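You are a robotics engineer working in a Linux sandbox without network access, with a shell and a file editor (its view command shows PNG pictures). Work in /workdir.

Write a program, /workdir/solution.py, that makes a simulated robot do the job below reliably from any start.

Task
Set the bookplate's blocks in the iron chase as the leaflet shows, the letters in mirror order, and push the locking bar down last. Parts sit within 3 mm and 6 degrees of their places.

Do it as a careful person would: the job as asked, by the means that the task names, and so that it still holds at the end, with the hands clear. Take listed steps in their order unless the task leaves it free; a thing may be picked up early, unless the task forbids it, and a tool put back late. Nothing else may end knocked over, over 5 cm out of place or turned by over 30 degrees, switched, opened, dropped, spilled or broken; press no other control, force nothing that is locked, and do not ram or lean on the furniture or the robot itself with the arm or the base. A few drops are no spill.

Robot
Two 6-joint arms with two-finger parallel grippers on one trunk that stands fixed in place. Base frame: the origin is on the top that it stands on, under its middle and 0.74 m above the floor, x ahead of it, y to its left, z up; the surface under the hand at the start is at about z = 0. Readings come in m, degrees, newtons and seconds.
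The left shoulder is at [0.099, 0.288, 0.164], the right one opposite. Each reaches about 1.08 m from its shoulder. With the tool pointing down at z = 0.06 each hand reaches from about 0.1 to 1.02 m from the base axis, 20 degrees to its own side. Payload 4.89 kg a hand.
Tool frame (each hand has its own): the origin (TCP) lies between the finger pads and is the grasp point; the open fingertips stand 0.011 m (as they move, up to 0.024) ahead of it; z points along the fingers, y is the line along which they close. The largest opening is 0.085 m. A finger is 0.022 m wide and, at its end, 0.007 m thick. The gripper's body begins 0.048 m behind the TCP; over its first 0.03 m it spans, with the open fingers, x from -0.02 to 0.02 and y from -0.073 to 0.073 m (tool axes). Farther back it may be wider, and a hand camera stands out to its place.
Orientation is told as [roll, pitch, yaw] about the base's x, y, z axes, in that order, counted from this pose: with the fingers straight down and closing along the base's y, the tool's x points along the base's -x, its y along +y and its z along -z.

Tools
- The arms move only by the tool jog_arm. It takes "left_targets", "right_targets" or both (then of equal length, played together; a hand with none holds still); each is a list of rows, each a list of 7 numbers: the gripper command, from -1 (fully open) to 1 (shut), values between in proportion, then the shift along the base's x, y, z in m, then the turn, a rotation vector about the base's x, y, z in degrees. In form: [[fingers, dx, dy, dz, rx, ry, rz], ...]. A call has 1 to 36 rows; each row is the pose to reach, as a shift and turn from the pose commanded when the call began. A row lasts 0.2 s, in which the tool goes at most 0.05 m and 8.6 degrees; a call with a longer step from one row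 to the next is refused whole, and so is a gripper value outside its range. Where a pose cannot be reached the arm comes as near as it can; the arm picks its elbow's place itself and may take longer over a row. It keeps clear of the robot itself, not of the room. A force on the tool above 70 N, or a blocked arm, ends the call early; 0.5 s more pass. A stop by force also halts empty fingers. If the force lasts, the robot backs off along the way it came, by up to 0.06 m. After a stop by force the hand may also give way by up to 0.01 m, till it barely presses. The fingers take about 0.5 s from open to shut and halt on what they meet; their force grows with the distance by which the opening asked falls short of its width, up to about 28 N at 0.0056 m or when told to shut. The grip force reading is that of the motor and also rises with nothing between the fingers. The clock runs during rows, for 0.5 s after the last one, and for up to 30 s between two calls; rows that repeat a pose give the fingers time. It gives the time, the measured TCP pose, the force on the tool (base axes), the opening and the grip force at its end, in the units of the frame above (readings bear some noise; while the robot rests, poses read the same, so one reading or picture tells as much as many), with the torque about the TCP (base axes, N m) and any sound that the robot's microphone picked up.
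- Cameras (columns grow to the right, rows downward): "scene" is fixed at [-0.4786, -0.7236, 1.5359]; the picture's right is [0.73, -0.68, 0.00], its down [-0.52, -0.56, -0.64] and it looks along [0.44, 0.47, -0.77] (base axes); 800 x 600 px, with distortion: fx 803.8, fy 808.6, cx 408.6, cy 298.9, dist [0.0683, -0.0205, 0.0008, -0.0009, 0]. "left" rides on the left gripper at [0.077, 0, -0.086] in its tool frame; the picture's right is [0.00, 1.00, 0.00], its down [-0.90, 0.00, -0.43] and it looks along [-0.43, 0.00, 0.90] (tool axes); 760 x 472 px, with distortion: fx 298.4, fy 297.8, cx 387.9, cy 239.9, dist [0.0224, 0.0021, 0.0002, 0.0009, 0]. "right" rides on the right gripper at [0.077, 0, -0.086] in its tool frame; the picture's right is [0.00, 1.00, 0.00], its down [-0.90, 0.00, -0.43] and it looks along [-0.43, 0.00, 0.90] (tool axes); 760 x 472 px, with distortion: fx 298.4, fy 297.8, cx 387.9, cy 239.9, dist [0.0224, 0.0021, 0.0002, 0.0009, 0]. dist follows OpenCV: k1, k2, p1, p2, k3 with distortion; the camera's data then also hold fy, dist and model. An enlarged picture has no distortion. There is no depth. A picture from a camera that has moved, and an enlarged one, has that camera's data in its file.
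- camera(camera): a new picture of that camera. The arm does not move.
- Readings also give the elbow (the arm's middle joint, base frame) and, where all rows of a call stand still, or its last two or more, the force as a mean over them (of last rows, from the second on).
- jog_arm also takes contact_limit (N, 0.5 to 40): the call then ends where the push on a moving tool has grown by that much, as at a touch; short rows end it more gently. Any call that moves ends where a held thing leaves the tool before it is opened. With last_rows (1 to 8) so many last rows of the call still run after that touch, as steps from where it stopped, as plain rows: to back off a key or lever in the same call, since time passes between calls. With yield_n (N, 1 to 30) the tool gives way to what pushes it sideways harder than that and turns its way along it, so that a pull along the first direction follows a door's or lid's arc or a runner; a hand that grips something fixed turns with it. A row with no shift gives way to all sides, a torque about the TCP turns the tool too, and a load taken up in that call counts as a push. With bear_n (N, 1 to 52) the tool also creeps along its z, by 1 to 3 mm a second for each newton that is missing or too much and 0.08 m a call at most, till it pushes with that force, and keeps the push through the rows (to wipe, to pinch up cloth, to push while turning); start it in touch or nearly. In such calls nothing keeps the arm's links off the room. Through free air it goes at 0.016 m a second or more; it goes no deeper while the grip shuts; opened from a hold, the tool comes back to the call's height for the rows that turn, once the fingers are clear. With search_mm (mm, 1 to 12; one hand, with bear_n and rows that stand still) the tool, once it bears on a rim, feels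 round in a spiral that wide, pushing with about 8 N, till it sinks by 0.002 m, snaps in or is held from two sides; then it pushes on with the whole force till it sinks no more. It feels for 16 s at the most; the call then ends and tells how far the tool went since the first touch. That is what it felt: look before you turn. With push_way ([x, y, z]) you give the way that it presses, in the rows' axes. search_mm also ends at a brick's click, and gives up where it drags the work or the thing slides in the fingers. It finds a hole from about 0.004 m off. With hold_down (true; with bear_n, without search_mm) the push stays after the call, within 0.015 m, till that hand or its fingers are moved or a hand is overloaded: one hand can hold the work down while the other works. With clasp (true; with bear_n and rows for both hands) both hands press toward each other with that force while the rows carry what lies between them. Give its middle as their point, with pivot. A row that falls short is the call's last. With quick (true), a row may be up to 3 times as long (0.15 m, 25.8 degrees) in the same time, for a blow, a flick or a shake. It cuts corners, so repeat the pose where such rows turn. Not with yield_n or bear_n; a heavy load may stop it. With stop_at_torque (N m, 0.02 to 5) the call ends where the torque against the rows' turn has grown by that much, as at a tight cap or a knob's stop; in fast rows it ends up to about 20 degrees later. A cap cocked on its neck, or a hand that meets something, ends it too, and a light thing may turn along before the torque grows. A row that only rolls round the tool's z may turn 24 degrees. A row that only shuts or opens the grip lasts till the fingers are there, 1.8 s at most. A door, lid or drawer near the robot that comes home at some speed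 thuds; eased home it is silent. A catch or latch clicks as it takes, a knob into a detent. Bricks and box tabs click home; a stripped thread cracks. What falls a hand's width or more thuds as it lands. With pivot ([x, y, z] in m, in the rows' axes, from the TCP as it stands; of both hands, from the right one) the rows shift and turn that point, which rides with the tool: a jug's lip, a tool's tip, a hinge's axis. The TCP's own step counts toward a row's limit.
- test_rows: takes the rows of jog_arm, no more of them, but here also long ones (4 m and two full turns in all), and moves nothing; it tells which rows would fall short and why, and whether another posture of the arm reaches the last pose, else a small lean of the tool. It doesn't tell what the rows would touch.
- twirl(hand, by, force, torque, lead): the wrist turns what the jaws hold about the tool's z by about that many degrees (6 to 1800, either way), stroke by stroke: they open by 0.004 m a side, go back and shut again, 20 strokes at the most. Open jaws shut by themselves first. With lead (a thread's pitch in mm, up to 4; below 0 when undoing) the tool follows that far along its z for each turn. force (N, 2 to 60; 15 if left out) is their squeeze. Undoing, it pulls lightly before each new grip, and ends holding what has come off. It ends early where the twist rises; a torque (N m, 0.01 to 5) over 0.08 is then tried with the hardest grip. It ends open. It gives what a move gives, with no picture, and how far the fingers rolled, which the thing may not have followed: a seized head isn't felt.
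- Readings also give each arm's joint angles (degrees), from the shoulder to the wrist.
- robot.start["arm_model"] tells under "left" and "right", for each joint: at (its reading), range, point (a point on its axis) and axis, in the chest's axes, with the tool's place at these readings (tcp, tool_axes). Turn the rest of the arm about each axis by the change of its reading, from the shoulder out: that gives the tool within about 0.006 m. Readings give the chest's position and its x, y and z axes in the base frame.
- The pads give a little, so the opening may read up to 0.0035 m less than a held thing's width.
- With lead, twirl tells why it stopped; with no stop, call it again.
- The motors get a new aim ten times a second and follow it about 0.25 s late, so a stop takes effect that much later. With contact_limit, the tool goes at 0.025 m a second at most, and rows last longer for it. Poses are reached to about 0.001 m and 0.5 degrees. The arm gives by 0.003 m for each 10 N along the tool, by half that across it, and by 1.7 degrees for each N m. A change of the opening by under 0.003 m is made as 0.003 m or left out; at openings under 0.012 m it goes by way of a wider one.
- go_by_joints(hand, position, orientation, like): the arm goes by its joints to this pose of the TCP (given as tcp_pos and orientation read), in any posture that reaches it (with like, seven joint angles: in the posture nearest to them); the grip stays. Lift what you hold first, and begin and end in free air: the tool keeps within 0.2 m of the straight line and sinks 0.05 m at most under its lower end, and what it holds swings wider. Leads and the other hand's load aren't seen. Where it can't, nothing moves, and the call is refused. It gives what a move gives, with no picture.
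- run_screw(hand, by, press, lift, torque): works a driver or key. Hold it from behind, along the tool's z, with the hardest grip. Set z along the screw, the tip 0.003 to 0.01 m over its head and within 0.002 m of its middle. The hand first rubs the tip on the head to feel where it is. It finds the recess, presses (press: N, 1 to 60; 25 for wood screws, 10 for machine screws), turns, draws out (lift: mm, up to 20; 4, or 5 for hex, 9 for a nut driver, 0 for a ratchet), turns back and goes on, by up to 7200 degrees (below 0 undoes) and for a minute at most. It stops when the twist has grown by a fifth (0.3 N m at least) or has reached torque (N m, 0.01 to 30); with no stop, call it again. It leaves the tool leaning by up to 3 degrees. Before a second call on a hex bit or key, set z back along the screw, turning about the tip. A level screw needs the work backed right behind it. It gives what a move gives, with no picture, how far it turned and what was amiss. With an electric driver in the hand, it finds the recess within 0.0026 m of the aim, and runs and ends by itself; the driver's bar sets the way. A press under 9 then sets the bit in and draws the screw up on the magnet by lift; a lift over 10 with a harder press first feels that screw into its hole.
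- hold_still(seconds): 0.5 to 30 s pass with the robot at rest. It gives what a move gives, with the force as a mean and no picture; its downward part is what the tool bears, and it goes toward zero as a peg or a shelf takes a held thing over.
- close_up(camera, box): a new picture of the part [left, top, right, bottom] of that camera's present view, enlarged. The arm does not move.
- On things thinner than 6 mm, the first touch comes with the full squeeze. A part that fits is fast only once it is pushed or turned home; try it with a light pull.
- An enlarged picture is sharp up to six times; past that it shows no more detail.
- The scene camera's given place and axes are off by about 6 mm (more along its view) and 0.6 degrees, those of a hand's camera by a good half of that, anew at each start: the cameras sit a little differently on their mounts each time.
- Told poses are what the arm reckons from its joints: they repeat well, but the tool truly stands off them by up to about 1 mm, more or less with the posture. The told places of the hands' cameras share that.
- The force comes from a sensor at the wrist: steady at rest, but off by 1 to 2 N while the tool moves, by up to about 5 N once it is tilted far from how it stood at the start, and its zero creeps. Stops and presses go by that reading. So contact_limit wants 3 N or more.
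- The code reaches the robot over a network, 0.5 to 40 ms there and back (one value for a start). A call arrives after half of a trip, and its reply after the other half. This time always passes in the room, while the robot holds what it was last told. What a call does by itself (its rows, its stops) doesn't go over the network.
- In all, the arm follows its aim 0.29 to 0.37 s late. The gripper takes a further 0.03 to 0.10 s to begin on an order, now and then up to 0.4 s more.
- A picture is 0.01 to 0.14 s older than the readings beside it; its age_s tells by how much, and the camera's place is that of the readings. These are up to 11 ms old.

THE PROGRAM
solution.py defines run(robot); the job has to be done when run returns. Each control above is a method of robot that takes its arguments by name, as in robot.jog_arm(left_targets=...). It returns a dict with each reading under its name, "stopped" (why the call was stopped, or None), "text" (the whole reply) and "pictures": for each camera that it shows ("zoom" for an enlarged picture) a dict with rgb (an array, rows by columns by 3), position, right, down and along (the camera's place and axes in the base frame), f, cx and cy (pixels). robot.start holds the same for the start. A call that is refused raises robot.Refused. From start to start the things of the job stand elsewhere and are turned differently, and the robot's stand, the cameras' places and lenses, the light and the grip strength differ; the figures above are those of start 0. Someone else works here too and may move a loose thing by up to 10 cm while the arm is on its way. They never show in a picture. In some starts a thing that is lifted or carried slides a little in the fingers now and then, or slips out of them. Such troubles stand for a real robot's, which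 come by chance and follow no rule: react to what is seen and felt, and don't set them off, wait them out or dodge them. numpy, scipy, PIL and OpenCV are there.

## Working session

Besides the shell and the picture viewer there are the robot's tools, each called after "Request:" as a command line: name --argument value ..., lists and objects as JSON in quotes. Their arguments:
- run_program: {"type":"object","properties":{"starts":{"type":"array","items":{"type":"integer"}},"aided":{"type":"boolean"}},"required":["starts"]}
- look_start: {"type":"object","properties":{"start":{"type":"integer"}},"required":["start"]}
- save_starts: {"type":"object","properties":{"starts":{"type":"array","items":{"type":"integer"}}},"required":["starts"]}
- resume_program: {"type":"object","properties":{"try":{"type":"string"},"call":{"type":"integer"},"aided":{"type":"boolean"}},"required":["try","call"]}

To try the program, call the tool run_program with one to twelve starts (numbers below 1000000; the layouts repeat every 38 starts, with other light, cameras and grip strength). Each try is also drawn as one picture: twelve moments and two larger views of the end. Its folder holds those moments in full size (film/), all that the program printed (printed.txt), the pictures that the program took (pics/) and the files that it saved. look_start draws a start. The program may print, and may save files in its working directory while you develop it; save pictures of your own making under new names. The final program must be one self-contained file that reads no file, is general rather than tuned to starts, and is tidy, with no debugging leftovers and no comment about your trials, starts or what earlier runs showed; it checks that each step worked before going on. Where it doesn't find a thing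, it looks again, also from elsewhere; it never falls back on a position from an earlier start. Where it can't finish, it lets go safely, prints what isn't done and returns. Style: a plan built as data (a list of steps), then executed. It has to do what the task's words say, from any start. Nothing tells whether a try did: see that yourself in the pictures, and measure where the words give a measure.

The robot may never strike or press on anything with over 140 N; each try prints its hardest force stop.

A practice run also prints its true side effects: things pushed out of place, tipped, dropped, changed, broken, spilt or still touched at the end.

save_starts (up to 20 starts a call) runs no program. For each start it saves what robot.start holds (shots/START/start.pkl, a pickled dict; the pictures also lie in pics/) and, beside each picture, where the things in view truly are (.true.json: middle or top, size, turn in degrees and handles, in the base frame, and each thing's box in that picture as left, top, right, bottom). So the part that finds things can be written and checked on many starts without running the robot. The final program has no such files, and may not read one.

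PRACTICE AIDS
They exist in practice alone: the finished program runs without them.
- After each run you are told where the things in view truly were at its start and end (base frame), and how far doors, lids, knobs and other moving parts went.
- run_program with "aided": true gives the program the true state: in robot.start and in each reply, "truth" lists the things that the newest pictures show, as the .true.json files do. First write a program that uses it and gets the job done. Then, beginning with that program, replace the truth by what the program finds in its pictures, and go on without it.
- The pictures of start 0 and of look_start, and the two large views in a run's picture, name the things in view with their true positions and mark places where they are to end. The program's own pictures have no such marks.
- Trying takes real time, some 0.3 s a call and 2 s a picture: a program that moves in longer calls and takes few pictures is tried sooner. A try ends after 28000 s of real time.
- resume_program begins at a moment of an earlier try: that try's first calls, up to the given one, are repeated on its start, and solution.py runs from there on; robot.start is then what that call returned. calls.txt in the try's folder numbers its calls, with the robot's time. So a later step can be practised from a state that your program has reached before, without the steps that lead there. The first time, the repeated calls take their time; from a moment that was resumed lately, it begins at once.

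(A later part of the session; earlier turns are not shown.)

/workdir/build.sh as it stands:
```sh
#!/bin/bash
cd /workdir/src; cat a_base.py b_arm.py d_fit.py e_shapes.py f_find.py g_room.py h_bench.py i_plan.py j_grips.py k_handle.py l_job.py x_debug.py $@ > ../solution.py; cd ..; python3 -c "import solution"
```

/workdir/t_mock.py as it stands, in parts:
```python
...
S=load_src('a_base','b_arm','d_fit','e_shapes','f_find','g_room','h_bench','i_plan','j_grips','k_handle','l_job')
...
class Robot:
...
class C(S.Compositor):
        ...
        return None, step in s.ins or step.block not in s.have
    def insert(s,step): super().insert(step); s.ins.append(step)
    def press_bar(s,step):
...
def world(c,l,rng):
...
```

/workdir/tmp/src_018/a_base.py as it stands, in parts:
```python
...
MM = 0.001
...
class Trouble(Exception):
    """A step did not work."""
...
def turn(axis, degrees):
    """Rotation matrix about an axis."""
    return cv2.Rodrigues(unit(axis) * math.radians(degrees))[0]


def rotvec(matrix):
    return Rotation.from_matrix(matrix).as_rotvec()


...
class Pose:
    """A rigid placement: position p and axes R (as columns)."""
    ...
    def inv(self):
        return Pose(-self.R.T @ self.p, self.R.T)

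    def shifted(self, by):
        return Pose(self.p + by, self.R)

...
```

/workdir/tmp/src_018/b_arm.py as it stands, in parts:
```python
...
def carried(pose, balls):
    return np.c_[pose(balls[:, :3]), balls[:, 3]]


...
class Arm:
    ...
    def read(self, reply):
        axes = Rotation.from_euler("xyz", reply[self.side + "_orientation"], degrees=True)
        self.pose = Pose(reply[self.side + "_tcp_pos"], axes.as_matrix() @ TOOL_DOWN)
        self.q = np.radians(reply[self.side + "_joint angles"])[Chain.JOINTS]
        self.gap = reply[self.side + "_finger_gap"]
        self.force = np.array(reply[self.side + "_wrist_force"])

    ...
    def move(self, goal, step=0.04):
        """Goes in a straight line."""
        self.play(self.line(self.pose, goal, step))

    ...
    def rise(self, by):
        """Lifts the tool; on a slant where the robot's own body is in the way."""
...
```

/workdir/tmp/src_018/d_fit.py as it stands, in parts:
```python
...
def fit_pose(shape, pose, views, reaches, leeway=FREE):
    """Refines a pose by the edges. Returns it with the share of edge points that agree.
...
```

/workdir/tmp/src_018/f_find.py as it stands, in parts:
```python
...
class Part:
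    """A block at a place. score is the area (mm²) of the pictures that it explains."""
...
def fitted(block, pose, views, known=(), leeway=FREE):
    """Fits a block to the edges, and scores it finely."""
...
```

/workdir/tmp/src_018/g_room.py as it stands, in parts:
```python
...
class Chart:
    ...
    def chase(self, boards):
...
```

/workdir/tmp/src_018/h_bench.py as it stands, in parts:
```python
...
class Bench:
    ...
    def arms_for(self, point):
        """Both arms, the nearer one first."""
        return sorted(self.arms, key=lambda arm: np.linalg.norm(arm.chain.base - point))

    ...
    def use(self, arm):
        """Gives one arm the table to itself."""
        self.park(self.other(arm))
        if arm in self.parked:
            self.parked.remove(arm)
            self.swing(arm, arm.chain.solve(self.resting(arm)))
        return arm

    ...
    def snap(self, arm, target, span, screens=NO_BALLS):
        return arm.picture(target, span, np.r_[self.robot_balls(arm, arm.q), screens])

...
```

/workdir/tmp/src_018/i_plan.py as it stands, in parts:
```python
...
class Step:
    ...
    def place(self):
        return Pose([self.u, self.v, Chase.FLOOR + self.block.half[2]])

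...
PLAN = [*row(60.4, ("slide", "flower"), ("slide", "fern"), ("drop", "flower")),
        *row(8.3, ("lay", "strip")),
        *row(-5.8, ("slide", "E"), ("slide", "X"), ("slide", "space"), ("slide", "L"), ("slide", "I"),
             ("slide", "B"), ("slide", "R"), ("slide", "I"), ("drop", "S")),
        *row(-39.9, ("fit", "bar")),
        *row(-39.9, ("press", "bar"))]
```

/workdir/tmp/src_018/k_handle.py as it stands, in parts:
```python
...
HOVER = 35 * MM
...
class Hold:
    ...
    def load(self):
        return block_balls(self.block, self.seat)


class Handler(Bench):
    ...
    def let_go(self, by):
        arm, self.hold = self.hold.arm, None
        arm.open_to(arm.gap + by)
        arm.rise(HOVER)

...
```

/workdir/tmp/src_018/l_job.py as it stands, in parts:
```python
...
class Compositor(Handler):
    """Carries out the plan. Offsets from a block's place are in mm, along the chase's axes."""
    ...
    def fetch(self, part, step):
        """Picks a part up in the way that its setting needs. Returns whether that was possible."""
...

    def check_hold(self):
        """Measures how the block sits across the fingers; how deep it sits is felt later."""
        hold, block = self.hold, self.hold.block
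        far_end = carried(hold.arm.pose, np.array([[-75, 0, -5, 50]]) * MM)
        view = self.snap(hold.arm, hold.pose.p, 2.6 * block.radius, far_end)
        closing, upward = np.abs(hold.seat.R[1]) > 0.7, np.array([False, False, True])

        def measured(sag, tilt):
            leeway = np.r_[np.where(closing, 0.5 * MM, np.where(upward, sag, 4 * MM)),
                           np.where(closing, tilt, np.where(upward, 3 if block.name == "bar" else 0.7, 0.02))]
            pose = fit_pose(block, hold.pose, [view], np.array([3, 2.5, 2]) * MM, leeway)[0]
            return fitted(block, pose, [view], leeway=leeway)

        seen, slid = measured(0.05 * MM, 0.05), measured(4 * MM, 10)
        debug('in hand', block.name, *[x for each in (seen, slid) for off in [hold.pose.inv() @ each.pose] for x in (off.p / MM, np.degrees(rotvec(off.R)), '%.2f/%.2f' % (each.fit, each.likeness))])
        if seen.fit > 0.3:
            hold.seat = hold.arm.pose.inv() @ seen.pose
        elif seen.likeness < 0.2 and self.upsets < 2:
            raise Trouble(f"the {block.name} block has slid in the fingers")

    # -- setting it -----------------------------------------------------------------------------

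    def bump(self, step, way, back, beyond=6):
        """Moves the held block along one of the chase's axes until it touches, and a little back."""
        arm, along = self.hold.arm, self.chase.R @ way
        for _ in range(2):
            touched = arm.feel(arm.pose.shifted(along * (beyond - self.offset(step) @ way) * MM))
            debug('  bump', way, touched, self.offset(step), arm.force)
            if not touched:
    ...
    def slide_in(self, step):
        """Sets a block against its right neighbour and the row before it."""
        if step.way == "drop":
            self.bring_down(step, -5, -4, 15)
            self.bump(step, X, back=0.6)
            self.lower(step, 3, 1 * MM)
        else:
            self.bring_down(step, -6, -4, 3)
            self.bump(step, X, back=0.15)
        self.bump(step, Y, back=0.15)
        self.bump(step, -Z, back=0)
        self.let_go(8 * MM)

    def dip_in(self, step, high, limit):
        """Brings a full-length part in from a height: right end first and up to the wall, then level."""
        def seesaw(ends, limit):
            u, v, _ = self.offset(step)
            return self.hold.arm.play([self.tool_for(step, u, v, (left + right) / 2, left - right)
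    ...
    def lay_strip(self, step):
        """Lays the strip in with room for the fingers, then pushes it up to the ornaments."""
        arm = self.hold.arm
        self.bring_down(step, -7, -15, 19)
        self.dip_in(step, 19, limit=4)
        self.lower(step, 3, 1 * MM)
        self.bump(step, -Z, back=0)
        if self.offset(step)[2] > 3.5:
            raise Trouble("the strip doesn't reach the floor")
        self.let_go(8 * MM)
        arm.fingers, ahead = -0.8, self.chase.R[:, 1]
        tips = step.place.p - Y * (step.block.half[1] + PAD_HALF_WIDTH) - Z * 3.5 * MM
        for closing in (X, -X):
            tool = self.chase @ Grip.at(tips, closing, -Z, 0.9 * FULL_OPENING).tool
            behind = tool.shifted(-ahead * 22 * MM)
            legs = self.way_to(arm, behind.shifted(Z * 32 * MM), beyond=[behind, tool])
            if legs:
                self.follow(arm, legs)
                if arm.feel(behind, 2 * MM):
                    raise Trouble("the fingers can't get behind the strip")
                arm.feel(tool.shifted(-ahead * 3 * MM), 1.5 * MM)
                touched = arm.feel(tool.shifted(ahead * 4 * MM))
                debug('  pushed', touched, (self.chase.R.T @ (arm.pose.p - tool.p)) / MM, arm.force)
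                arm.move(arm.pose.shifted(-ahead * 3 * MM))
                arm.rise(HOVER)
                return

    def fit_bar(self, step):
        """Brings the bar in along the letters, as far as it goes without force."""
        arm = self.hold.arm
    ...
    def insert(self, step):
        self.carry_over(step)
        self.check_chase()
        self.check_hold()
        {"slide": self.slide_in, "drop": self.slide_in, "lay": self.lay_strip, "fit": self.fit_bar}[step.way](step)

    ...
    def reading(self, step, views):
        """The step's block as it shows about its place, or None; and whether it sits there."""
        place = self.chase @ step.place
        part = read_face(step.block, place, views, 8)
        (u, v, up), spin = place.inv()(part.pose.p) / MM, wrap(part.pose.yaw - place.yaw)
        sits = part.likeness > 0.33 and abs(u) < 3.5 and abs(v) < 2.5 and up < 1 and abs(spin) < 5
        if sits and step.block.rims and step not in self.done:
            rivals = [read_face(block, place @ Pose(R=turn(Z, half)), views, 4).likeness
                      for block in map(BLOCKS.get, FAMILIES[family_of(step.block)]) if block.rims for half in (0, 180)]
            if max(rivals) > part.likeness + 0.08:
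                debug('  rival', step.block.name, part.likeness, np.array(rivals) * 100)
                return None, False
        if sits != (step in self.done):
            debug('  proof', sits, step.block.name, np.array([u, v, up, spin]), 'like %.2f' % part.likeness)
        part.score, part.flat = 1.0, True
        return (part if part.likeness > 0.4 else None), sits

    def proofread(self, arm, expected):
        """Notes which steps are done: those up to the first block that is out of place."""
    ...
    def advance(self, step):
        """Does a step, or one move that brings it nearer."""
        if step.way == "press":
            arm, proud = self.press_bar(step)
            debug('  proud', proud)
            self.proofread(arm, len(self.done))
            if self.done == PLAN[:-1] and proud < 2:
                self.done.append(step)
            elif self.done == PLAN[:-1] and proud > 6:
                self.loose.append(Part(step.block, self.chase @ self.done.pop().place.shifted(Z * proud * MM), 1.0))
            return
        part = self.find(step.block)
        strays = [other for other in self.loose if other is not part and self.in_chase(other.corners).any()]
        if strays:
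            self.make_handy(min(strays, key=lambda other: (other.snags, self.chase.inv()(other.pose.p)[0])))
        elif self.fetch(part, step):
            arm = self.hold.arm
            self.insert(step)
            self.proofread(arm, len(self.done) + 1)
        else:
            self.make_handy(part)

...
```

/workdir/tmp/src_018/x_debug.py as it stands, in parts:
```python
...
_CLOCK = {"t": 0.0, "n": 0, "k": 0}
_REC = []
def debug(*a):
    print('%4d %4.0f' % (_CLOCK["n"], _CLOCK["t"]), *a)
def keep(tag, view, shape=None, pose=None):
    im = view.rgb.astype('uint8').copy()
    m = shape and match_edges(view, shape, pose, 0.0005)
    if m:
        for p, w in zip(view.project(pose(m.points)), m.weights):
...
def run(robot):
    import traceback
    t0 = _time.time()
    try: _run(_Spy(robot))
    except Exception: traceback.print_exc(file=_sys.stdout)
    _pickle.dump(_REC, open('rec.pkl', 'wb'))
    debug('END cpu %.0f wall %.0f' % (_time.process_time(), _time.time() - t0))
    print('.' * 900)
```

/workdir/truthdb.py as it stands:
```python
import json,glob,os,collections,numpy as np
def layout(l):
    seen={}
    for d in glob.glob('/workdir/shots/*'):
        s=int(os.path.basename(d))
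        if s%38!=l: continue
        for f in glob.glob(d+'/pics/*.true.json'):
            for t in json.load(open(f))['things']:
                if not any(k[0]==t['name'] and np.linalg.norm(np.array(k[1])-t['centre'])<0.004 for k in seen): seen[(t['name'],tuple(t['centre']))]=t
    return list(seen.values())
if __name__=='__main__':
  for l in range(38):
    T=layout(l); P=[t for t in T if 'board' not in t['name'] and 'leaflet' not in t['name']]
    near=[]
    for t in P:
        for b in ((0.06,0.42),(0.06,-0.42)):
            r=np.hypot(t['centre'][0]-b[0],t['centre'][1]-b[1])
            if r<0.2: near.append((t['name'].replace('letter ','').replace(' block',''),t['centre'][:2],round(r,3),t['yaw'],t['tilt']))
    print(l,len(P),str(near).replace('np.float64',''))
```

```bash
cd /workdir && python3 - <<'EOF'
def sub(f,a,b,n=1):
    s=open('src/'+f).read(); assert s.count(a)>=1,(f,a); s=s.replace(a,b) if n==0 else s.replace(a,b,n); open('src/'+f,'w').write(s)
s=open('src/l_job.py').read()
a=s.index('    def check_hold(self):'); b=s.index('    # -- setting it')
s=s[:a]+'''    def check_hold(self):
        """Measures how the block sits across the fingers; how deep it sits is felt later."""
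        hold, block = self.hold, self.hold.block
        far_end = carried(hold.arm.pose, np.array([[-75, 0, -5, 50]]) * MM)
        view = self.snap(hold.arm, hold.pose.p, 2.6 * block.radius, far_end)
        closing = np.abs(hold.seat.R[1]) > 0.7
        leeway = np.r_[np.where(closing, 0.5, 4) * MM,
                       np.where(closing, 10, [0.02, 0.02, 3 if block.name == "bar" else 0.7])]
        pose = fit_pose(block, hold.pose, [view], np.array([3, 2.5, 2]) * MM, leeway)[0]
        seen = fitted(block, pose, [view], leeway=leeway)
        off = hold.pose.inv() @ seen.pose
        debug('in hand', block.name, off.p / MM, np.degrees(rotvec(off.R)), '%.2f/%.2f' % (seen.fit, seen.likeness))
        if seen.fit > 0.4:
            hold.seat = hold.seat @ Pose(off.p * [1, 1, 0], turn(Z, off.yaw))
        elif seen.likeness < 0.2 and self.upsets < 2:
            raise Trouble(f"the {block.name} block has slid in the fingers")

'''+s[b:]
open('src/l_job.py','w').write(s)
sub('l_job.py','abs(v) < 2.5','-2.5 < v < 4.5')
sub('x_debug.py',"    print('.' * 900)","    print('.' * 2400, 'END calls', _CLOCK['n'], _LAST[-1:])")
sub('x_debug.py',"_REC = []\n","_REC = []\n_LAST = []\n_print = print\ndef print(*a, **k):\n    if a and str(a[0]).startswith(('All', 'Not done')): _LAST.append(a[0][:40])\n    _print(*a, **k)\n")
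EOF
cat > t_regrip.py <<'EOF'
from t_mock import *
def case(l,k,n,off,yaw):
    st=pickle.load(open(f'shots/{l}/start.pkl','rb')); r=Robot(st); c=r.c=C(r); c.robot=r
    world(c,l,np.random.default_rng(l)); LOG.clear()
    c.have=[s.block for s in S.PLAN]; c.ins=list(S.PLAN[:k]); c.done=list(c.ins); c.loose=[]
    for s in S.PLAN[k:k+n]:
        c.loose.append(S.Part(s.block,c.chase@s.place@S.Pose(np.r_[off,0]*.001,S.turn(Z,yaw)),1,1,1,True))
    for a in c.arms: a.move(a.pose.shifted(Z*max(0.01,0.34-a.pose.p[2]))); a.move(a.pose.shifted(S.X*min(0,0.55-a.pose.p[0])))
    out='ok'
    try:
        for _ in range(12):
            if len(c.done)>=k+n: break
            S.Compositor.advance(c,S.PLAN[len(c.done)])
    except S.Trouble as t: out=str(t)
    print(l,S.PLAN[k],n,off,yaw,out,len(c.done)-k,[x.split()[2] for x in LOG if x.startswith('restage')],flush=True)
for l in (5,1):
  for k,n,off,yaw in [(0,1,(-5,0),0),(0,1,(-2,-4),6),(1,2,(0,-4),0),(0,3,(0,0),0),(3,1,(0,-5),0),(3,1,(0,0),0),(4,1,(-5,0),0),(6,1,(0,3),0),(6,1,(-1,-4),7),(7,3,(-5,0),0),(10,3,(0,0),0),(12,1,(0,-4),0),(13,1,(0,-3),0)]:
    case(l,k,n,off,yaw)
EOF
timeout 550 python3 t_regrip.py
```

```text
5 slide flower 1 (-5, 0) 0 ok 1 []
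5 slide flower 1 (-2, -4) 6 ok 1 []
5 slide fern 2 (0, -4) 0 ok 2 ['flower']
5 slide flower 3 (0, 0) 0 ok 3 ['flower', 'fern']
5 lay strip 1 (0, -5) 0 the strip block can't be gripped where it lies 0 []
5 lay strip 1 (0, 0) 0 the strip block can't be gripped where it lies 0 []
5 slide E 1 (-5, 0) 0 ok 1 []
5 slide space 1 (0, 3) 0 the space block can't be gripped where it lies 0 []
5 slide space 1 (-1, -4) 7 ok 1 []
5 slide L 3 (-5, 0) 0 ok 3 ['B', 'I']
5 slide R 3 (0, 0) 0 ok 3 ['S', 'I']
5 drop S 1 (0, -4) 0 ok 1 []
5 fit bar 1 (0, -3) 0 ok 1 []
1 slide flower 1 (-5, 0) 0 ok 1 []
1 slide flower 1 (-2, -4) 6 ok 1 []
1 slide fern 2 (0, -4) 0 ok 2 ['flower']
1 slide flower 3 (0, 0) 0 ok 3 ['flower', 'fern']
1 lay strip 1 (0, -5) 0 the strip block can't be gripped where it lies 0 []
1 lay strip 1 (0, 0) 0 the strip block can't be gripped where it lies 0 []
1 slide E 1 (-5, 0) 0 ok 1 []
1 slide space 1 (0, 3) 0 the space block can't be gripped where it lies 0 []
1 slide space 1 (-1, -4) 7 ok 1 []
1 slide L 3 (-5, 0) 0 ok 3 ['B', 'I']
1 slide R 3 (0, 0) 0 ok 3 ['S', 'I']
1 drop S 1 (0, -4) 0 ok 1 []
1 fit bar 1 (0, -3) 0 ok 1 []
```

```bash
cd /workdir && python3 - <<'EOF'
def sub(f,a,b,n=1):
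    s=open('src/'+f).read(); assert s.count(a)>=1,(f,a); s=s.replace(a,b) if n==0 else s.replace(a,b,n); open('src/'+f,'w').write(s)
sub('l_job.py','''        part.score, part.flat = 1.0, True
''','''        part.pose = part.pose.shifted(-place.R[:, 1] * max(0, v) * MM)  # the row before stops it there
        part.score, part.flat = 1.0, True
''')
sub('l_job.py','''        """Lays the strip in with room for the fingers, then pushes it up to the ornaments."""
        arm = self.hold.arm
''','''        """Lays the strip in with room for the fingers, then pushes it up to the ornaments."""
        arm = self.hold.arm
''')
sub('l_job.py','''        self.let_go(8 * MM)
        arm.fingers, ahead = -0.8''','''        self.let_go(8 * MM)
        self.push_strip(arm, step)

    def push_strip(self, arm, step):
        """Pushes the strip to the head with both fingers, wide apart."""
        arm.fingers, ahead = -0.8''')
sub('l_job.py','''                arm.rise(HOVER)
                return

''','''                arm.rise(HOVER)
                return
        raise Trouble("the strip is out of reach")

''')
sub('l_job.py','''        elif self.fetch(part, step):
''','''        elif step.way == "lay" and part.flat and np.all(np.abs(
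                (self.chase @ step.place).inv()(part.corners)) < step.block.half + np.array([4, 19, 3]) * MM):
            arm = self.use(self.arms_for(part.pose.p)[self.upsets % 2])
            self.loose.remove(part)
            self.push_strip(arm, step)
            self.proofread(arm, len(self.done) + 1)
        elif self.fetch(part, step):
''')
s=open('t_mock.py').read()
s=s.replace("    def insert(s,step):","    def push_strip(s,arm,step): super().push_strip(arm,step); s.ins.append(step)\n    def insert(s,step):")
open('t_mock.py','w').write(s)
EOF
sed -i 's/for l in (5,1)/for l in (5,)/' t_regrip.py; timeout 550 python3 t_regrip.py | grep strip; ./build.sh; timeout 300 python3 t_mock.py 0v 2
```

```text
5 lay strip 1 (0, -5) 0 ok 1 []
5 lay strip 1 (0, 0) 0 ok 1 []
2 15/14 calls 471 t 609 cpu 21 rightings X left lean 30  left 0  ; rightings B left lean 30  left 17  ; rightings I left lean 30  left 0 
```

Request:
run_program --starts '[40,42,44,45,46,47,49,50,51,52,53,54]'

```text
start 40: the program ran to its end; ended at 1079 s after 705 calls; force stops 0; side effects: none; picture: runs/019_start40/film.png
truly, at the start (base frame, m): iron chase middle [0.333, -0.045, 0.009], turned -174.0 degrees; letter e block middle [0.441, 0.141, 0.02], turned 51.0 degrees; letter x block middle [0.468, 0.263, 0.012], turned -134.0 degrees; blank space block middle [0.159, 0.156, 0.01], turned -170.0 degrees; letter l block middle [0.178, 0.225, 0.012], turned -107.0 degrees; letter i block middle [0.297, 0.228, 0.02], turned 24.0 degrees; letter b block middle [0.308, 0.054, 0.01], turned 95.0 degrees; letter r block middle [0.344, 0.248, 0.02], turned -98.0 degrees; letter i block middle [0.179, 0.255, 0.006], turned -175.0 degrees; letter s block middle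 [0.38, 0.093, 0.02], turned -97.0 degrees; fern block middle [0.351, -0.395, 0.02], turned 45.0 degrees; flower block middle [0.385, -0.194, 0.018], turned 4.0 degrees; flower block middle [0.3, -0.21, 0.02], turned 120.0 degrees; spacing strip middle [0.367, -0.285, 0.015], turned 17.0 degrees; locking bar middle [0.181, -0.314, 0.025], turned -35.0 degrees; type board middle [0.326, 0.184, 0.004], turned -85.0 degrees
truly, at the end (base frame, m): iron chase middle [0.333, -0.046, 0.009], turned -174.0 degrees; letter e block middle [0.262, -0.031, 0.018], turned -174.0 degrees; letter x block middle [0.283, -0.028, 0.018], turned -174.0 degrees; blank space block middle [0.301, -0.026, 0.016], turned -174.0 degrees; letter l block middle [0.317, -0.025, 0.018], turned -174.0 degrees; letter i block middle [0.331, -0.023, 0.018], turned 6.0 degrees; letter b block middle [0.348, -0.022, 0.018], turned -174.0 degrees; letter r block middle [0.369, -0.019, 0.018], turned -174.0 degrees; letter i block middle [0.386, -0.018, 0.018], turned -174.0 degrees; letter s block middle [0.4, -0.016, 0.018], turned -174.0 degrees; fern block middle [0.336, -0.08, 0.018], turned -174.0 degrees; flower block middle [0.283, -0.086, 0.018], turned 6.0 degrees; flower block middle [0.39, -0.075, 0.018], turned -174.0 degrees; spacing strip middle [0.333, -0.047, 0.013], turned 6.0 degrees; locking bar middle [0.328, 0.004, 0.026], turned 6.0 degrees
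 locked.
 705 1079 END cpu 89 wall 1243
........................................................................................................................................................................................................................................................................................................................................................................................................................................................................................................................................................................................................................................................................................................................................................................................................................................................................................................................................................................................................................................................................................................................................................................................................................................................................................................................................................................................................................................................................................................................................................................................................................................................................................................................................................................................................................................................................................................................................................................................................................................................................................................................................................................................................................................................................................................................................................................................................................................................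........................................ END calls 705 ['All blocks are set and the bar is locked']

start 42: the program ran to its end; ended at 974 s after 610 calls; force stops 0; side effects: none; picture: runs/019_start42/film.png
truly, at the start (base frame, m): iron chase middle [0.272, 0.041, 0.009], turned 18.0 degrees; letter e block middle [0.382, 0.207, 0.02], turned -174.0 degrees; letter x block middle [0.375, 0.374, 0.02], turned -176.0 degrees; letter i block middle [0.475, 0.19, 0.006], turned -156.0 degrees; letter b block middle [0.452, 0.27, 0.018], turned 44.0 degrees; letter r block middle [0.292, 0.351, 0.02], turned 24.0 degrees; letter s block middle [0.425, 0.335, 0.02], turned -103.0 degrees; fern block middle [0.357, -0.278, 0.02], turned -91.0 degrees; flower block middle [0.372, -0.13, 0.02], turned -47.0 degrees; flower block middle [0.478, -0.295, 0.018], turned -166.0 degrees; spacing strip middle [0.279, -0.217, 0.015], turned -87.0 degrees; locking bar middle [0.182, -0.29, 0.026], turned -178.0 degrees; bookplate leaflet middle [0.615, 0.01, 0.133], turned -88.0 degrees; block board middle [0.333, -0.212, 0.004], turned -85.0 degrees
truly, at the end (base frame, m): iron chase middle [0.272, 0.042, 0.009], turned 18.0 degrees; letter e block middle [0.345, 0.042, 0.018], turned 18.0 degrees; letter x block middle [0.325, 0.036, 0.018], turned 18.0 degrees; blank space block middle [0.307, 0.03, 0.016], turned -162.0 degrees; letter l block middle [0.293, 0.025, 0.018], turned 18.0 degrees; letter i block middle [0.227, 0.003, 0.018], turned -162.0 degrees; letter b block middle [0.263, 0.015, 0.018], turned 18.0 degrees; letter r block middle [0.243, 0.008, 0.018], turned 18.0 degrees; letter i block middle [0.279, 0.02, 0.018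], turned -162.0 degrees; letter s block middle [0.214, -0.001, 0.018], turned 18.0 degrees; fern block middle [0.262, 0.075, 0.018], turned 18.0 degrees; flower block middle [0.313, 0.092, 0.018], turned 18.0 degrees; flower block middle [0.21, 0.058, 0.018], turned -162.0 degrees; spacing strip middle [0.271, 0.043, 0.013], turned 18.0 degrees; locking bar middle [0.288, -0.006, 0.026], turned -162.0 degrees
 locked.
 610  974 END cpu 74 wall 1165
..........................................................................................................................................................................................................................................................................................................................................................................................................................................................................................................................................................................................................................................................................................................................................................................................................................................................................................................................................................................................................................................................................................................................................................................................................................................................................................................................................................................................................................................................................................................................................................................................................................................................................................................................................................................................................................................................................................................................................................................................................................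...................................................................................................................................................................................................................................................................................................................................................................................................................................................................... END calls 610 ['All blocks are set and the bar is locked']

start 44: the program ran to its end; ended at 976 s after 625 calls; force stops 0; side effects: none; picture: runs/019_start44/film.png
truly, at the start (base frame, m): iron chase middle [0.287, 0.023, 0.009], turned -99.0 degrees; letter e block middle [0.384, 0.295, 0.02], turned -172.0 degrees; letter x block middle [0.404, 0.377, 0.02], turned 57.0 degrees; blank space block middle [0.249, 0.181, 0.018], turned 42.0 degrees; letter l block middle [0.196, 0.36, 0.017], turned -137.0 degrees; letter i block middle [0.44, 0.186, 0.02], turned -13.0 degrees; letter b block middle [0.474, 0.246, 0.01], turned -157.0 degrees; letter r block middle [0.303, 0.172, 0.018], turned -143.0 degrees; letter i block middle [0.212, 0.277, 0.02], turned 121.0 degrees; letter s block middle [0.336, 0.34, 0.02], turned 128.0 degrees; fern block middle [0.353, -0.143, 0.02], turned 107.0 degrees; flower block middle [0.398, -0.266, 0.02], turned -103.0 degrees; flower block middle [0.477, -0.261, 0.018], turned -106.0 degrees; spacing strip middle [0.283, -0.202, 0.015], turned -93.0 degrees; locking bar middle [0.164, -0.272, 0.025], turned 44.0 degrees; bookplate leaflet middle [0.6, 0.014, 0.133], turned -91.0 degrees
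truly, at the end (base frame, m): iron chase middle [0.287, 0.023, 0.009], turned -99.0 degrees; letter e block middle [0.254, -0.043, 0.018], turned -99.0 degrees; letter x block middle [0.258, -0.022, 0.018], turned -99.0 degrees; blank space block middle [0.261, -0.003, 0.016], turned 81.0 degrees; letter l block middle [0.263, 0.012, 0.018], turned -99.0 degrees; letter i block middle [0.265, 0.027, 0.018], turned -99.0 degrees; letter b block middle [0.268, 0.043, 0.018], turned -99.0 degrees; letter r block middle [0.271, 0.064, 0.018], turned -99.0 degrees; letter i block middle [0.274, 0.08, 0.018], turned 81.0 degrees; letter s block middle [0.276, 0.094, 0.018], turned -99.0 degrees; fern block middle [0.321, 0.017, 0.018], turned -99.0 degrees; flower block middle [0.313, -0.036, 0.018], turned -99.0 degrees; flower block middle [0.33, 0.07, 0.018], turned -99.0 degrees; spacing strip middle [0.289, 0.023, 0.013], turned -99.0 degrees; locking bar middle [0.238, 0.03, 0.026], turned 81.0 degrees
 locked.
 625  976 END cpu 79 wall 1150
.........................................................................................................................................................................................................................................................................................................................................................................................................................................................................................................................................................................................................................................................................................................................................................................................................................................................................................................................................................................................................................................................................................................................................................................................................................................................................................................................................................................................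....................................................................................................................................................................................................................................................................................................................................................................................................................................................................................................................................................................................................................................................................................................................................................................................................................................................................................................................................................................................................................................................................................................... END calls 625 ['All blocks are set and the bar is locked']

start 45: the program ran to its end; ended at 701 s after 460 calls; force stops 0; side effects: none; picture: runs/019_start45/film.png
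truly, at the start (base frame, m): iron chase middle [0.363, 0.035, 0.009], turned 23.0 degrees; letter e block middle [0.254, 0.403, 0.01], turned 126.0 degrees; letter x block middle [0.356, 0.157, 0.012], turned -103.0 degrees; letter l block middle [0.226, 0.321, 0.02], turned 27.0 degrees; letter i block middle [0.43, 0.238, 0.02], turned -26.0 degrees; letter b block middle [0.318, 0.358, 0.02], turned 66.0 degrees; letter r block middle [0.411, 0.337, 0.02], turned -157.0 degrees; letter i block middle [0.173, 0.287, 0.012], turned 178.0 degrees; letter s block middle [0.427, 0.172, 0.017], turned -22.0 degrees; fern block middle [0.346, -0.222, 0.02], turned 99.0 degrees; flower block middle [0.443, -0.202, 0.02], turned 89.0 degrees; flower block middle [0.449, -0.299, 0.02], turned -87.0 degrees; spacing strip middle [0.302, -0.14, 0.015], turned -162.0 degrees; locking bar middle [0.128, -0.278, 0.02], turned -116.0 degrees; bookplate leaflet middle [0.622, 0.099, 0.133], turned -90.0 degrees; type board middle [0.325, 0.28, 0.004], turned -90.0 degrees
truly, at the end (base frame, m): iron chase middle [0.363, 0.035, 0.009], turned 23.0 degrees; letter e block middle [0.436, 0.042, 0.018], turned 23.0 degrees; letter x block middle [0.351, 0.214, 0.02], turned -62.0 degrees; blank space block middle [0.117, 0.27, 0.01], turned 81.0 degrees; letter l block middle [0.226, 0.321, 0.02], turned 27.0 degrees; letter i block middle [0.43, 0.238, 0.02], turned -26.0 degrees; letter b block middle [0.318, 0.358, 0.02], turned 66.0 degrees; letter r block middle [0.411, 0.337, 0.02], turned -157.0 degrees; letter i block middle [0.173, 0.287, 0.012], turned 178.0 degrees; letter s block middle [0.427, 0.172, 0.017], turned -23.0 degrees; fern block middle [0.35, 0.067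, 0.018], turned 23.0 degrees; flower block middle [0.3, 0.046, 0.018], turned -157.0 degrees; flower block middle [0.399, 0.088, 0.018], turned 23.0 degrees; spacing strip middle [0.363, 0.037, 0.013], turned -157.0 degrees; locking bar middle [0.128, -0.278, 0.02], turned -116.0 degrees; block board middle [0.335, -0.2, 0.004], turned -90.0 degrees
press bar
 460  701 END cpu 87 wall 838
.......................................................................................................................................................................................................................................................................................................................................................................................................................................................................................................................................................................................................................................................................................................................................................................................................................................................................................................................................................................................................................................................................................................................................................................................................................................................................................................................................................................................................................................................................................................................................................................................................................................................................................................................................................................................................................................................................................................................................................................................................................................................................................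......................................................................................................................................................................................................................................................................................................................................................................................................... END calls 460 ['Not done: slide X, slide space, slide L,']

start 46: the program ran to its end; ended at 2819 s after 1844 calls; force stops 0; side effects: type is still touched; picture: runs/019_start46/film.png
truly, at the start (base frame, m): iron chase middle [0.346, 0.026, 0.009], turned -81.0 degrees; letter e block middle [0.44, 0.389, 0.017], turned -34.0 degrees; letter x block middle [0.422, 0.262, 0.02], turned 123.0 degrees; blank space block middle [0.251, 0.218, 0.018], turned -87.0 degrees; letter l block middle [0.154, 0.378, 0.012], turned -127.0 degrees; letter i block middle [0.271, 0.279, 0.02], turned -165.0 degrees; letter b block middle [0.454, 0.333, 0.017], turned 124.0 degrees; letter r block middle [0.387, 0.199, 0.02], turned 23.0 degrees; letter i block middle [0.227, 0.293, 0.02], turned 38.0 degrees; letter s block middle [0.326, 0.161, 0.008], turned -58.0 degrees; fern block middle [0.354, -0.253, 0.02], turned 72.0 degrees; flower block middle [0.36, -0.158, 0.02], turned -66.0 degrees; flower block middle [0.429, -0.255, 0.02], turned -86.0 degrees; spacing strip middle [0.28, -0.2, 0.015], turned -92.0 degrees; bookplate leaflet middle [0.607, 0.039, 0.133], turned -83.0 degrees; block board middle [0.335, -0.2, 0.004], turned -90.0 degrees
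truly, at the end (base frame, m): iron chase middle [0.346, 0.026, 0.009], turned -81.0 degrees; letter e block middle [0.336, -0.047, 0.018], turned -81.0 degrees; letter x block middle [0.332, -0.026, 0.018], turned -81.0 degrees; letter i block middle [0.271, 0.279, 0.02], turned -165.0 degrees; letter b block middle [0.454, 0.333, 0.017], turned 124.0 degrees; letter i block middle [0.227, 0.293, 0.02], turned 38.0 degrees; locking bar middle [0.17, -0.294, 0.02], turned -71.0 degrees
ss bar
1844 2819 END cpu 430 wall 3287
..........................................................................................................................................................................................................................................................................................................................................................................................................................................................................................................................................................................................................................................................................................................................................................................................................................................................................................................................................................................................................................................................................................................................................................................................................................................................................................................................................................................................................................................................................................................................................................................................................................................................................................................................................................................................................................................................................................................................................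...................................................................................................................................................................................................................................................................................................................................................................................................................................................................................................................................................... END calls 1844 ['Not done: slide L, slide I, slide B, sli']

start 47: the program ran to its end; ended at 316 s after 211 calls; force stops 0; side effects: none; picture: runs/019_start47/film.png
truly, at the start (base frame, m): iron chase middle [0.343, -0.066, 0.009], turned -167.0 degrees; letter e block middle [0.378, 0.22, 0.02], turned 73.0 degrees; letter x block middle [0.403, 0.283, 0.02], turned 103.0 degrees; blank space block middle [0.149, 0.144, 0.01], turned -91.0 degrees; letter i block middle [0.282, 0.176, 0.02], turned -63.0 degrees; letter b block middle [0.268, 0.303, 0.01], turned -60.0 degrees; letter r block middle [0.432, 0.188, 0.02], turned 128.0 degrees; letter i block middle [0.224, 0.19, 0.02], turned 45.0 degrees; letter s block middle [0.354, 0.147, 0.02], turned 80.0 degrees; fern block middle [0.34, -0.221, 0.02], turned -77.0 degrees; flower block middle [0.351, -0.318, 0.02], turned -66.0 degrees; flower block middle [0.449, -0.376, 0.02], turned 34.0 degrees; spacing strip middle [0.27, -0.282, 0.015], turned -91.0 degrees; locking bar middle [0.13, -0.301, 0.024], turned -31.0 degrees; bookplate leaflet middle [0.62, -0.089, 0.133], turned -87.0 degrees; block board middle [0.325, -0.282, 0.004], turned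 -89.0 degrees
truly, at the end (base frame, m): iron chase middle [0.343, -0.066, 0.009], turned -167.0 degrees; letter e block middle [0.378, 0.22, 0.02], turned 73.0 degrees; letter x block middle [0.403, 0.283, 0.02], turned 103.0 degrees; blank space block middle [0.149, 0.144, 0.01], turned -91.0 degrees; letter l block middle [0.121, 0.289, 0.012], turned 84.0 degrees; letter i block middle [0.282, 0.176, 0.02], turned -63.0 degrees; letter b block middle [0.268, 0.303, 0.01], turned -60.0 degrees; letter r block middle [0.432, 0.188, 0.02], turned 128.0 degrees; letter i block middle [0.224, 0.19, 0.02], turned 45.0 degrees; letter s block middle [0.354, 0.147, 0.02], turned 80.0 degrees; fern block middle [0.34, -0.221, 0.02], turned -77.0 degrees; flower block middle [0.351, -0.318, 0.02], turned -66.0 degrees; flower block middle [0.298, -0.111, 0.018], turned 13.0 degrees; spacing strip middle [0.27, -0.282, 0.015], turned -91.0 degrees; locking bar middle [0.13, -0.301, 0.024], turned -31.0 degrees
press bar
 211  316 END cpu 57 wall 437
....................................................................................................................................................................................................................................................................................................................................................................................................................................................................................................................................................................................................................................................................................................................................................................................................................................................................................................................................................................................................................................................................................................................................................................................................................................................................................................................................................................................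............................................................................................................................................................................................................................................................................................................................................................................................................................................................................................................................................................................................................................................................................................................................................................................................................................................................................................................................................................................................................................................................................................................ END calls 211 ['Not done: slide fern, drop flower, lay s']

start 49: the program ran to its end; ended at 1073 s after 690 calls; force stops 0; side effects: none; picture: runs/019_start49/film.png
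truly, at the start (base frame, m): iron chase middle [0.371, 0.049, 0.009], turned 100.0 degrees; letter e block middle [0.385, 0.37, 0.02], turned -148.0 degrees; letter x block middle [0.458, 0.34, 0.012], turned -2.0 degrees; blank space block middle [0.251, 0.218, 0.018], turned -87.0 degrees; letter l block middle [0.239, 0.391, 0.017], turned 19.0 degrees; letter i block middle [0.467, 0.219, 0.006], turned -133.0 degrees; letter b block middle [0.359, 0.238, 0.02], turned 62.0 degrees; letter r block middle [0.325, 0.342, 0.02], turned -99.0 degrees; letter s block middle [0.307, 0.256, 0.02], turned 129.0 degrees; fern block middle [0.369, -0.154, 0.02], turned 133.0 degrees; flower block middle [0.461, -0.232, 0.02], turned -173.0 degrees; flower block middle [0.356, -0.286, 0.02], turned -124.0 degrees; spacing strip middle [0.28, -0.2, 0.015], turned -92.0 degrees; locking bar middle [0.148, -0.244, 0.02], turned 77.0 degrees; bookplate leaflet middle [0.617, 0.09, 0.133], turned -88.0 degrees; block board middle [0.335, -0.2, 0.004], turned -90.0 degrees
truly, at the end (base frame, m): iron chase middle [0.37, 0.049, 0.009], turned 100.0 degrees; letter e block middle [0.38, 0.121, 0.018], turned 100.0 degrees; letter x block middle [0.384, 0.101, 0.018], turned 100.0 degrees; blank space block middle [0.387, 0.082, 0.016], turned -80.0 degrees; letter l block middle [0.39, 0.067, 0.018], turned 100.0 degrees; letter i block middle [0.402, -0.001, 0.018], turned 100.0 degrees; letter b block middle [0.395, 0.036, 0.018], turned 100.0 degrees; letter r block middle [0.399, 0.016, 0.018], turned 100.0 degrees; letter i block middle [0.392, 0.052, 0.018], turned -80.0 degrees; letter s block middle [0.404, -0.015, 0.018], turned 100.0 degrees; fern block middle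 [0.336, 0.043, 0.018], turned 100.0 degrees; flower block middle [0.346, -0.01, 0.018], turned -80.0 degrees; flower block middle [0.327, 0.097, 0.018], turned -80.0 degrees; spacing strip middle [0.369, 0.049, 0.013], turned -80.0 degrees; locking bar middle [0.419, 0.057, 0.026], turned 100.0 degrees
 locked.
 690 1073 END cpu 89 wall 1244
.......................................................................................................................................................................................................................................................................................................................................................................................................................................................................................................................................................................................................................................................................................................................................................................................................................................................................................................................................................................................................................................................................................................................................................................................................................................................................................................................................................................................................................................................................................................................................................................................................................................................................................................................................................................................................................................................................................................................................................................................................................................................................................................................................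......................................................................................................................................................................................................................................................................................................................................................... END calls 690 ['All blocks are set and the bar is locked']

start 50: the program ran to its end; ended at 993 s after 597 calls; force stops 0; side effects: none; picture: runs/019_start50/film.png
truly, at the start (base frame, m): iron chase middle [0.326, -0.07, 0.009], turned -172.0 degrees; letter e block middle [0.229, 0.247, 0.02], turned -86.0 degrees; letter x block middle [0.256, 0.09, 0.02], turned 46.0 degrees; blank space block middle [0.107, 0.161, 0.01], turned -35.0 degrees; letter i block middle [0.397, 0.082, 0.02], turned -90.0 degrees; letter b block middle [0.395, 0.18, 0.02], turned -150.0 degrees; letter r block middle [0.282, 0.291, 0.017], turned -54.0 degrees; letter i block middle [0.188, 0.296, 0.012], turned -137.0 degrees; letter s block middle [0.335, 0.084, 0.02], turned 77.0 degrees; fern block middle [0.297, -0.303, 0.02], turned -80.0 degrees; flower block middle [0.334, -0.221, 0.02], turned -53.0 degrees; flower block middle [0.35, -0.407, 0.018], turned -76.0 degrees; spacing strip middle [0.23, -0.309, 0.015], turned -87.0 degrees; locking bar middle [0.178, -0.313, 0.028], turned -84.0 degrees; bookplate leaflet middle [0.56, -0.1, 0.133], turned -89.0 degrees; type board middle [0.289, 0.18, 0.004], turned -89.0 degrees
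truly, at the end (base frame, m): iron chase middle [0.326, -0.071, 0.009], turned -172.0 degrees; letter e block middle [0.254, -0.058, 0.018], turned -172.0 degrees; letter x block middle [0.275, -0.055, 0.018], turned -172.0 degrees; blank space block middle [0.294, -0.052, 0.016], turned 8.0 degrees; letter l block middle [0.309, -0.05, 0.018], turned -172.0 degrees; letter i block middle [0.324, -0.048, 0.018], turned -172.0 degrees; letter b block middle [0.34, -0.046, 0.018], turned -172.0 degrees; letter r block middle [0.361, -0.043, 0.018], turned -172.0 degrees; letter i block middle [0.378, -0.041, 0.018], turned -172.0 degrees; letter s block middle [0.392, -0.039, 0.018], turned -172.0 degrees; fern block middle [0.33, -0.105, 0.018], turned -172.0 degrees; flower block middle [0.384, -0.098, 0.018], turned 8.0 degrees; flower block middle [0.277, -0.112, 0.018], turned 8.0 degrees; spacing strip middle [0.326, -0.072, 0.013], turned 8.0 degrees; locking bar middle [0.32, -0.022, 0.026], turned 8.0 degrees
 locked.
 597  993 END cpu 70 wall 1160
...........................................................................................................................................................................................................................................................................................................................................................................................................................................................................................................................................................................................................................................................................................................................................................................................................................................................................................................................................................................................................................................................................................................................................................................................................................................................................................................................................................................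..................................................................................................................................................................................................................................................................................................................................................................................................................................................................................................................................................................................................................................................................................................................................................................................................................................................................................................................................................................................................................................................................................................................... END calls 597 ['All blocks are set and the bar is locked']

start 51: the program ran to its end; ended at 405 s after 280 calls; force stops 0; side effects: none; picture: runs/019_start51/film.png
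truly, at the start (base frame, m): iron chase middle [0.289, 0.036, 0.009], turned 170.0 degrees; letter e block middle [0.349, 0.276, 0.02], turned -131.0 degrees; letter x block middle [0.262, 0.189, 0.02], turned -51.0 degrees; blank space block middle [0.132, 0.238, 0.01], turned 55.0 degrees; letter l block middle [0.242, 0.361, 0.02], turned 38.0 degrees; letter i block middle [0.328, 0.218, 0.02], turned -24.0 degrees; letter b block middle [0.309, 0.333, 0.02], turned -48.0 degrees; letter r block middle [0.285, 0.276, 0.02], turned 18.0 degrees; letter i block middle [0.161, 0.393, 0.012], turned -155.0 degrees; letter s block middle [0.41, 0.32, 0.02], turned 79.0 degrees; fern block middle [0.338, -0.143, 0.02], turned -37.0 degrees; flower block middle [0.421, -0.124, 0.02], turned -92.0 degrees; flower block middle [0.426, -0.291, 0.017], turned 73.0 degrees; spacing strip middle [0.274, -0.186, 0.015], turned -90.0 degrees; locking bar middle [0.159, -0.263, 0.02], turned -60.0 degrees; bookplate leaflet middle [0.617, -0.048, 0.133], turned -92.0 degrees
truly, at the end (base frame, m): iron chase middle [0.289, 0.036, 0.009], turned 170.0 degrees; letter e block middle [0.349, 0.276, 0.02], turned -131.0 degrees; letter x block middle [0.262, 0.189, 0.02], turned -51.0 degrees; blank space block middle [0.132, 0.238, 0.01], turned 55.0 degrees; letter l block middle [0.242, 0.361, 0.02], turned 38.0 degrees; letter i block middle [0.328, 0.218, 0.02], turned -24.0 degrees; letter b block middle [0.309, 0.333, 0.02], turned -48.0 degrees; letter r block middle [0.285, 0.276, 0.02], turned 18.0 degrees; letter i block middle [0.161, 0.393, 0.012], turned -155.0 degrees; letter s block middle [0.41, 0.32, 0.02], turned 79.0 degrees; fern block middle [0.282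, 0.002, 0.018], turned 170.0 degrees; flower block middle [0.229, 0.012, 0.018], turned -10.0 degrees; flower block middle [0.335, -0.007, 0.018], turned 170.0 degrees; spacing strip middle [0.268, -0.186, 0.015], turned -95.0 degrees; locking bar middle [0.159, -0.263, 0.02], turned -60.0 degrees; type board middle [0.325, 0.28, 0.004], turned -90.0 degrees
press bar
 280  405 END cpu 61 wall 522
..............................................................................................................................................................................................................................................................................................................................................................................................................................................................................................................................................................................................................................................................................................................................................................................................................................................................................................................................................................................................................................................................................................................................................................................................................................................................................................................................................................................................................................................................................................................................................................................................................................................................................................................................................................................................................................................................................................................................................................................................................................................................................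.................................................................................................................................................................................................................................................................................................................................................................................................................. END calls 280 ['Not done: lay strip, slide E, slide X, s']

start 52: the program ran to its end; ended at 1137 s after 732 calls; force stops 0; side effects: none; picture: runs/019_start52/film.png
truly, at the start (base frame, m): iron chase middle [0.346, 0.024, 0.009], turned -12.0 degrees; letter e block middle [0.273, 0.32, 0.02], turned 51.0 degrees; letter x block middle [0.384, 0.363, 0.02], turned -77.0 degrees; letter l block middle [0.207, 0.393, 0.017], turned -160.0 degrees; letter i block middle [0.329, 0.176, 0.018], turned -159.0 degrees; letter b block middle [0.431, 0.193, 0.02], turned 33.0 degrees; letter r block middle [0.398, 0.306, 0.02], turned 84.0 degrees; letter i block middle [0.222, 0.33, 0.02], turned 71.0 degrees; letter s block middle [0.443, 0.363, 0.02], turned 24.0 degrees; fern block middle [0.404, -0.309, 0.018], turned -9.0 degrees; flower block middle [0.338, -0.122, 0.02], turned -69.0 degrees; flower block middle [0.424, -0.137, 0.02], turned 140.0 degrees; spacing strip middle [0.27, -0.207, 0.015], turned -90.0 degrees; locking bar middle [0.164, -0.275, 0.026], turned -5.0 degrees; bookplate leaflet middle [0.607, -0.042, 0.133], turned -92.0 degrees; block board middle [0.325, -0.205, 0.004], turned -88.0 degrees
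truly, at the end (base frame, m): iron chase middle [0.347, 0.025, 0.009], turned -12.0 degrees; letter e block middle [0.41, -0.011, 0.018], turned -12.0 degrees; letter x block middle [0.389, -0.007, 0.018], turned -12.0 degrees; blank space block middle [0.371, -0.003, 0.016], turned -12.0 degrees; letter l block middle [0.356, 0.0, 0.018], turned -12.0 degrees; letter i block middle [0.342, 0.003, 0.018], turned 168.0 degrees; letter b block middle [0.326, 0.006, 0.018], turned -12.0 degrees; letter r block middle [0.305, 0.011, 0.018], turned -12.0 degrees; letter i block middle [0.288, 0.014, 0.018], turned -12.0 degrees; letter s block middle [0.274, 0.017, 0.018], turned -12.0 degrees; fern block middle [0.354, 0.059, 0.018], turned -12.0 degrees; flower block middle [0.301, 0.07, 0.018], turned -12.0 degrees; flower block middle [0.407, 0.048, 0.018], turned 168.0 degrees; spacing strip middle [0.347, 0.027, 0.013], turned -12.0 degrees; locking bar middle [0.337, -0.023, 0.026], turned -12.0 degrees
 locked.
 732 1136 END cpu 91 wall 1289
......................................................................................................................................................................................................................................................................................................................................................................................................................................................................................................................................................................................................................................................................................................................................................................................................................................................................................................................................................................................................................................................................................................................................................................................................................................................................................................................................................................................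.......................................................................................................................................................................................................................................................................................................................................................................................................................................................................................................................................................................................................................................................................................................................................................................................................................................................................................................................................................................................................................................................................................................... END calls 732 ['All blocks are set and the bar is locked']

start 53: the program ran to its end; ended at 1306 s after 798 calls; force stops 0; side effects: none; picture: runs/019_start53/film.png
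truly, at the start (base frame, m): iron chase middle [0.21, 0.003, 0.009], turned 174.0 degrees; letter e block middle [0.305, 0.111, 0.01], turned 32.0 degrees; letter x block middle [0.354, 0.304, 0.02], turned -94.0 degrees; blank space block middle [0.11, 0.141, 0.01], turned -107.0 degrees; letter l block middle [0.198, 0.228, 0.02], turned -123.0 degrees; letter i block middle [0.37, 0.197, 0.02], turned -122.0 degrees; letter b block middle [0.258, 0.354, 0.01], turned 85.0 degrees; letter r block middle [0.261, 0.295, 0.02], turned 89.0 degrees; letter s block middle [0.375, 0.258, 0.02], turned 112.0 degrees; fern block middle [0.294, -0.17, 0.02], turned 116.0 degrees; flower block middle [0.403, -0.276, 0.02], turned -87.0 degrees; flower block middle [0.317, -0.342, 0.02], turned 110.0 degrees; spacing strip middle [0.22, -0.241, 0.015], turned -94.0 degrees; locking bar middle [0.09, -0.297, 0.025], turned -18.0 degrees; bookplate leaflet middle [0.554, 0.037, 0.133], turned -91.0 degrees; type board middle [0.283, 0.238, 0.004], turned -87.0 degrees
truly, at the end (base frame, m): iron chase middle [0.209, 0.003, 0.009], turned 174.0 degrees; letter e block middle [0.143, 0.032, 0.018], turned 174.0 degrees; letter x block middle [0.164, 0.03, 0.018], turned 174.0 degrees; blank space block middle [0.182, 0.028, 0.016], turned 174.0 degrees; letter l block middle [0.198, 0.026, 0.018], turned 174.0 degrees; letter i block middle [0.212, 0.025, 0.018], turned 174.0 degrees; letter b block middle [0.229, 0.023, 0.018], turned 174.0 degrees; letter r block middle [0.25, 0.021, 0.018], turned 174.0 degrees; letter i block middle [0.267, 0.019, 0.018], turned -6.0 degrees; letter s block middle [0.281, 0.018, 0.018], turned 174.0 degrees; fern block middle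 [0.206, -0.032, 0.018], turned 174.0 degrees; flower block middle [0.152, -0.026, 0.018], turned -6.0 degrees; flower block middle [0.259, -0.037, 0.018], turned 174.0 degrees; spacing strip middle [0.209, 0.001, 0.013], turned -6.0 degrees; locking bar middle [0.214, 0.052, 0.026], turned -6.0 degrees
locked.
 798 1306 END cpu 116 wall 1449
.......................................................................................................................................................................................................................................................................................................................................................................................................................................................................................................................................................................................................................................................................................................................................................................................................................................................................................................................................................................................................................................................................................................................................................................................................................................................................................................................................................................................................................................................................................................................................................................................................................................................................................................................................................................................................................................................................................................................................................................................................................................................................................................................................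......................................................................................................................................................................................................................................................................................................................................................... END calls 798 ['All blocks are set and the bar is locked']

start 54: the program ran to its end; ended at 1658 s after 1108 calls; force stops 0; side effects: none; picture: runs/019_start54/film.png
truly, at the start (base frame, m): iron chase middle [0.365, 0.027, 0.009], turned -174.0 degrees; letter e block middle [0.434, 0.182, 0.02], turned -70.0 degrees; letter x block middle [0.433, 0.408, 0.012], turned 58.0 degrees; letter i block middle [0.372, 0.191, 0.02], turned -18.0 degrees; letter b block middle [0.42, 0.232, 0.02], turned 72.0 degrees; letter r block middle [0.411, 0.332, 0.02], turned -1.0 degrees; letter i block middle [0.251, 0.28, 0.02], turned -88.0 degrees; letter s block middle [0.309, 0.28, 0.02], turned -173.0 degrees; fern block middle [0.347, -0.2, 0.02], turned -85.0 degrees; flower block middle [0.396, -0.111, 0.02], turned 49.0 degrees; flower block middle [0.474, -0.239, 0.018], turned -27.0 degrees; locking bar middle [0.152, -0.292, 0.02], turned -63.0 degrees; bookplate leaflet middle [0.593, 0.072, 0.133], turned -93.0 degrees; block board middle [0.335, -0.2, 0.004], turned -90.0 degrees; type board middle [0.325, 0.28, 0.004], turned -90.0 degrees
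truly, at the end (base frame, m): iron chase middle [0.365, 0.027, 0.009], turned -174.0 degrees; letter e block middle [0.294, 0.043, 0.018], turned -174.0 degrees; letter x block middle [0.315, 0.045, 0.018], turned -174.0 degrees; blank space block middle [0.333, 0.047, 0.016], turned 6.0 degrees; letter l block middle [0.349, 0.048, 0.018], turned -174.0 degrees; letter i block middle [0.363, 0.05, 0.018], turned 6.0 degrees; letter b block middle [0.38, 0.051, 0.018], turned -174.0 degrees; letter r block middle [0.401, 0.053, 0.018], turned -174.0 degrees; letter i block middle [0.418, 0.055, 0.018], turned -175.0 degrees; letter s block middle [0.432, 0.056, 0.018], turned -175.0 degrees; fern block middle [0.368, -0.007, 0.018], turned -174.0 degrees; flower block middle [0.314, -0.012, 0.018], turned 6.0 degrees; flower block middle [0.422, -0.002, 0.018], turned 6.0 degrees; spacing strip middle [0.365, 0.026, 0.013], turned 6.0 degrees; locking bar middle [0.361, 0.077, 0.026], turned 5.0 degrees
ocked.
1108 1658 END cpu 137 wall 1745
.........................................................................................................................................................................................................................................................................................................................................................................................................................................................................................................................................................................................................................................................................................................................................................................................................................................................................................................................................................................................................................................................................................................................................................................................................................................................................................................................................................................................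....................................................................................................................................................................................................................................................................................................................................................................................................................................................................................................................................................................................................................................................................................................................................................................................................................................................................................................................................................................................................................................................................................................... END calls 1108 ['All blocks are set and the bar is locked']
```

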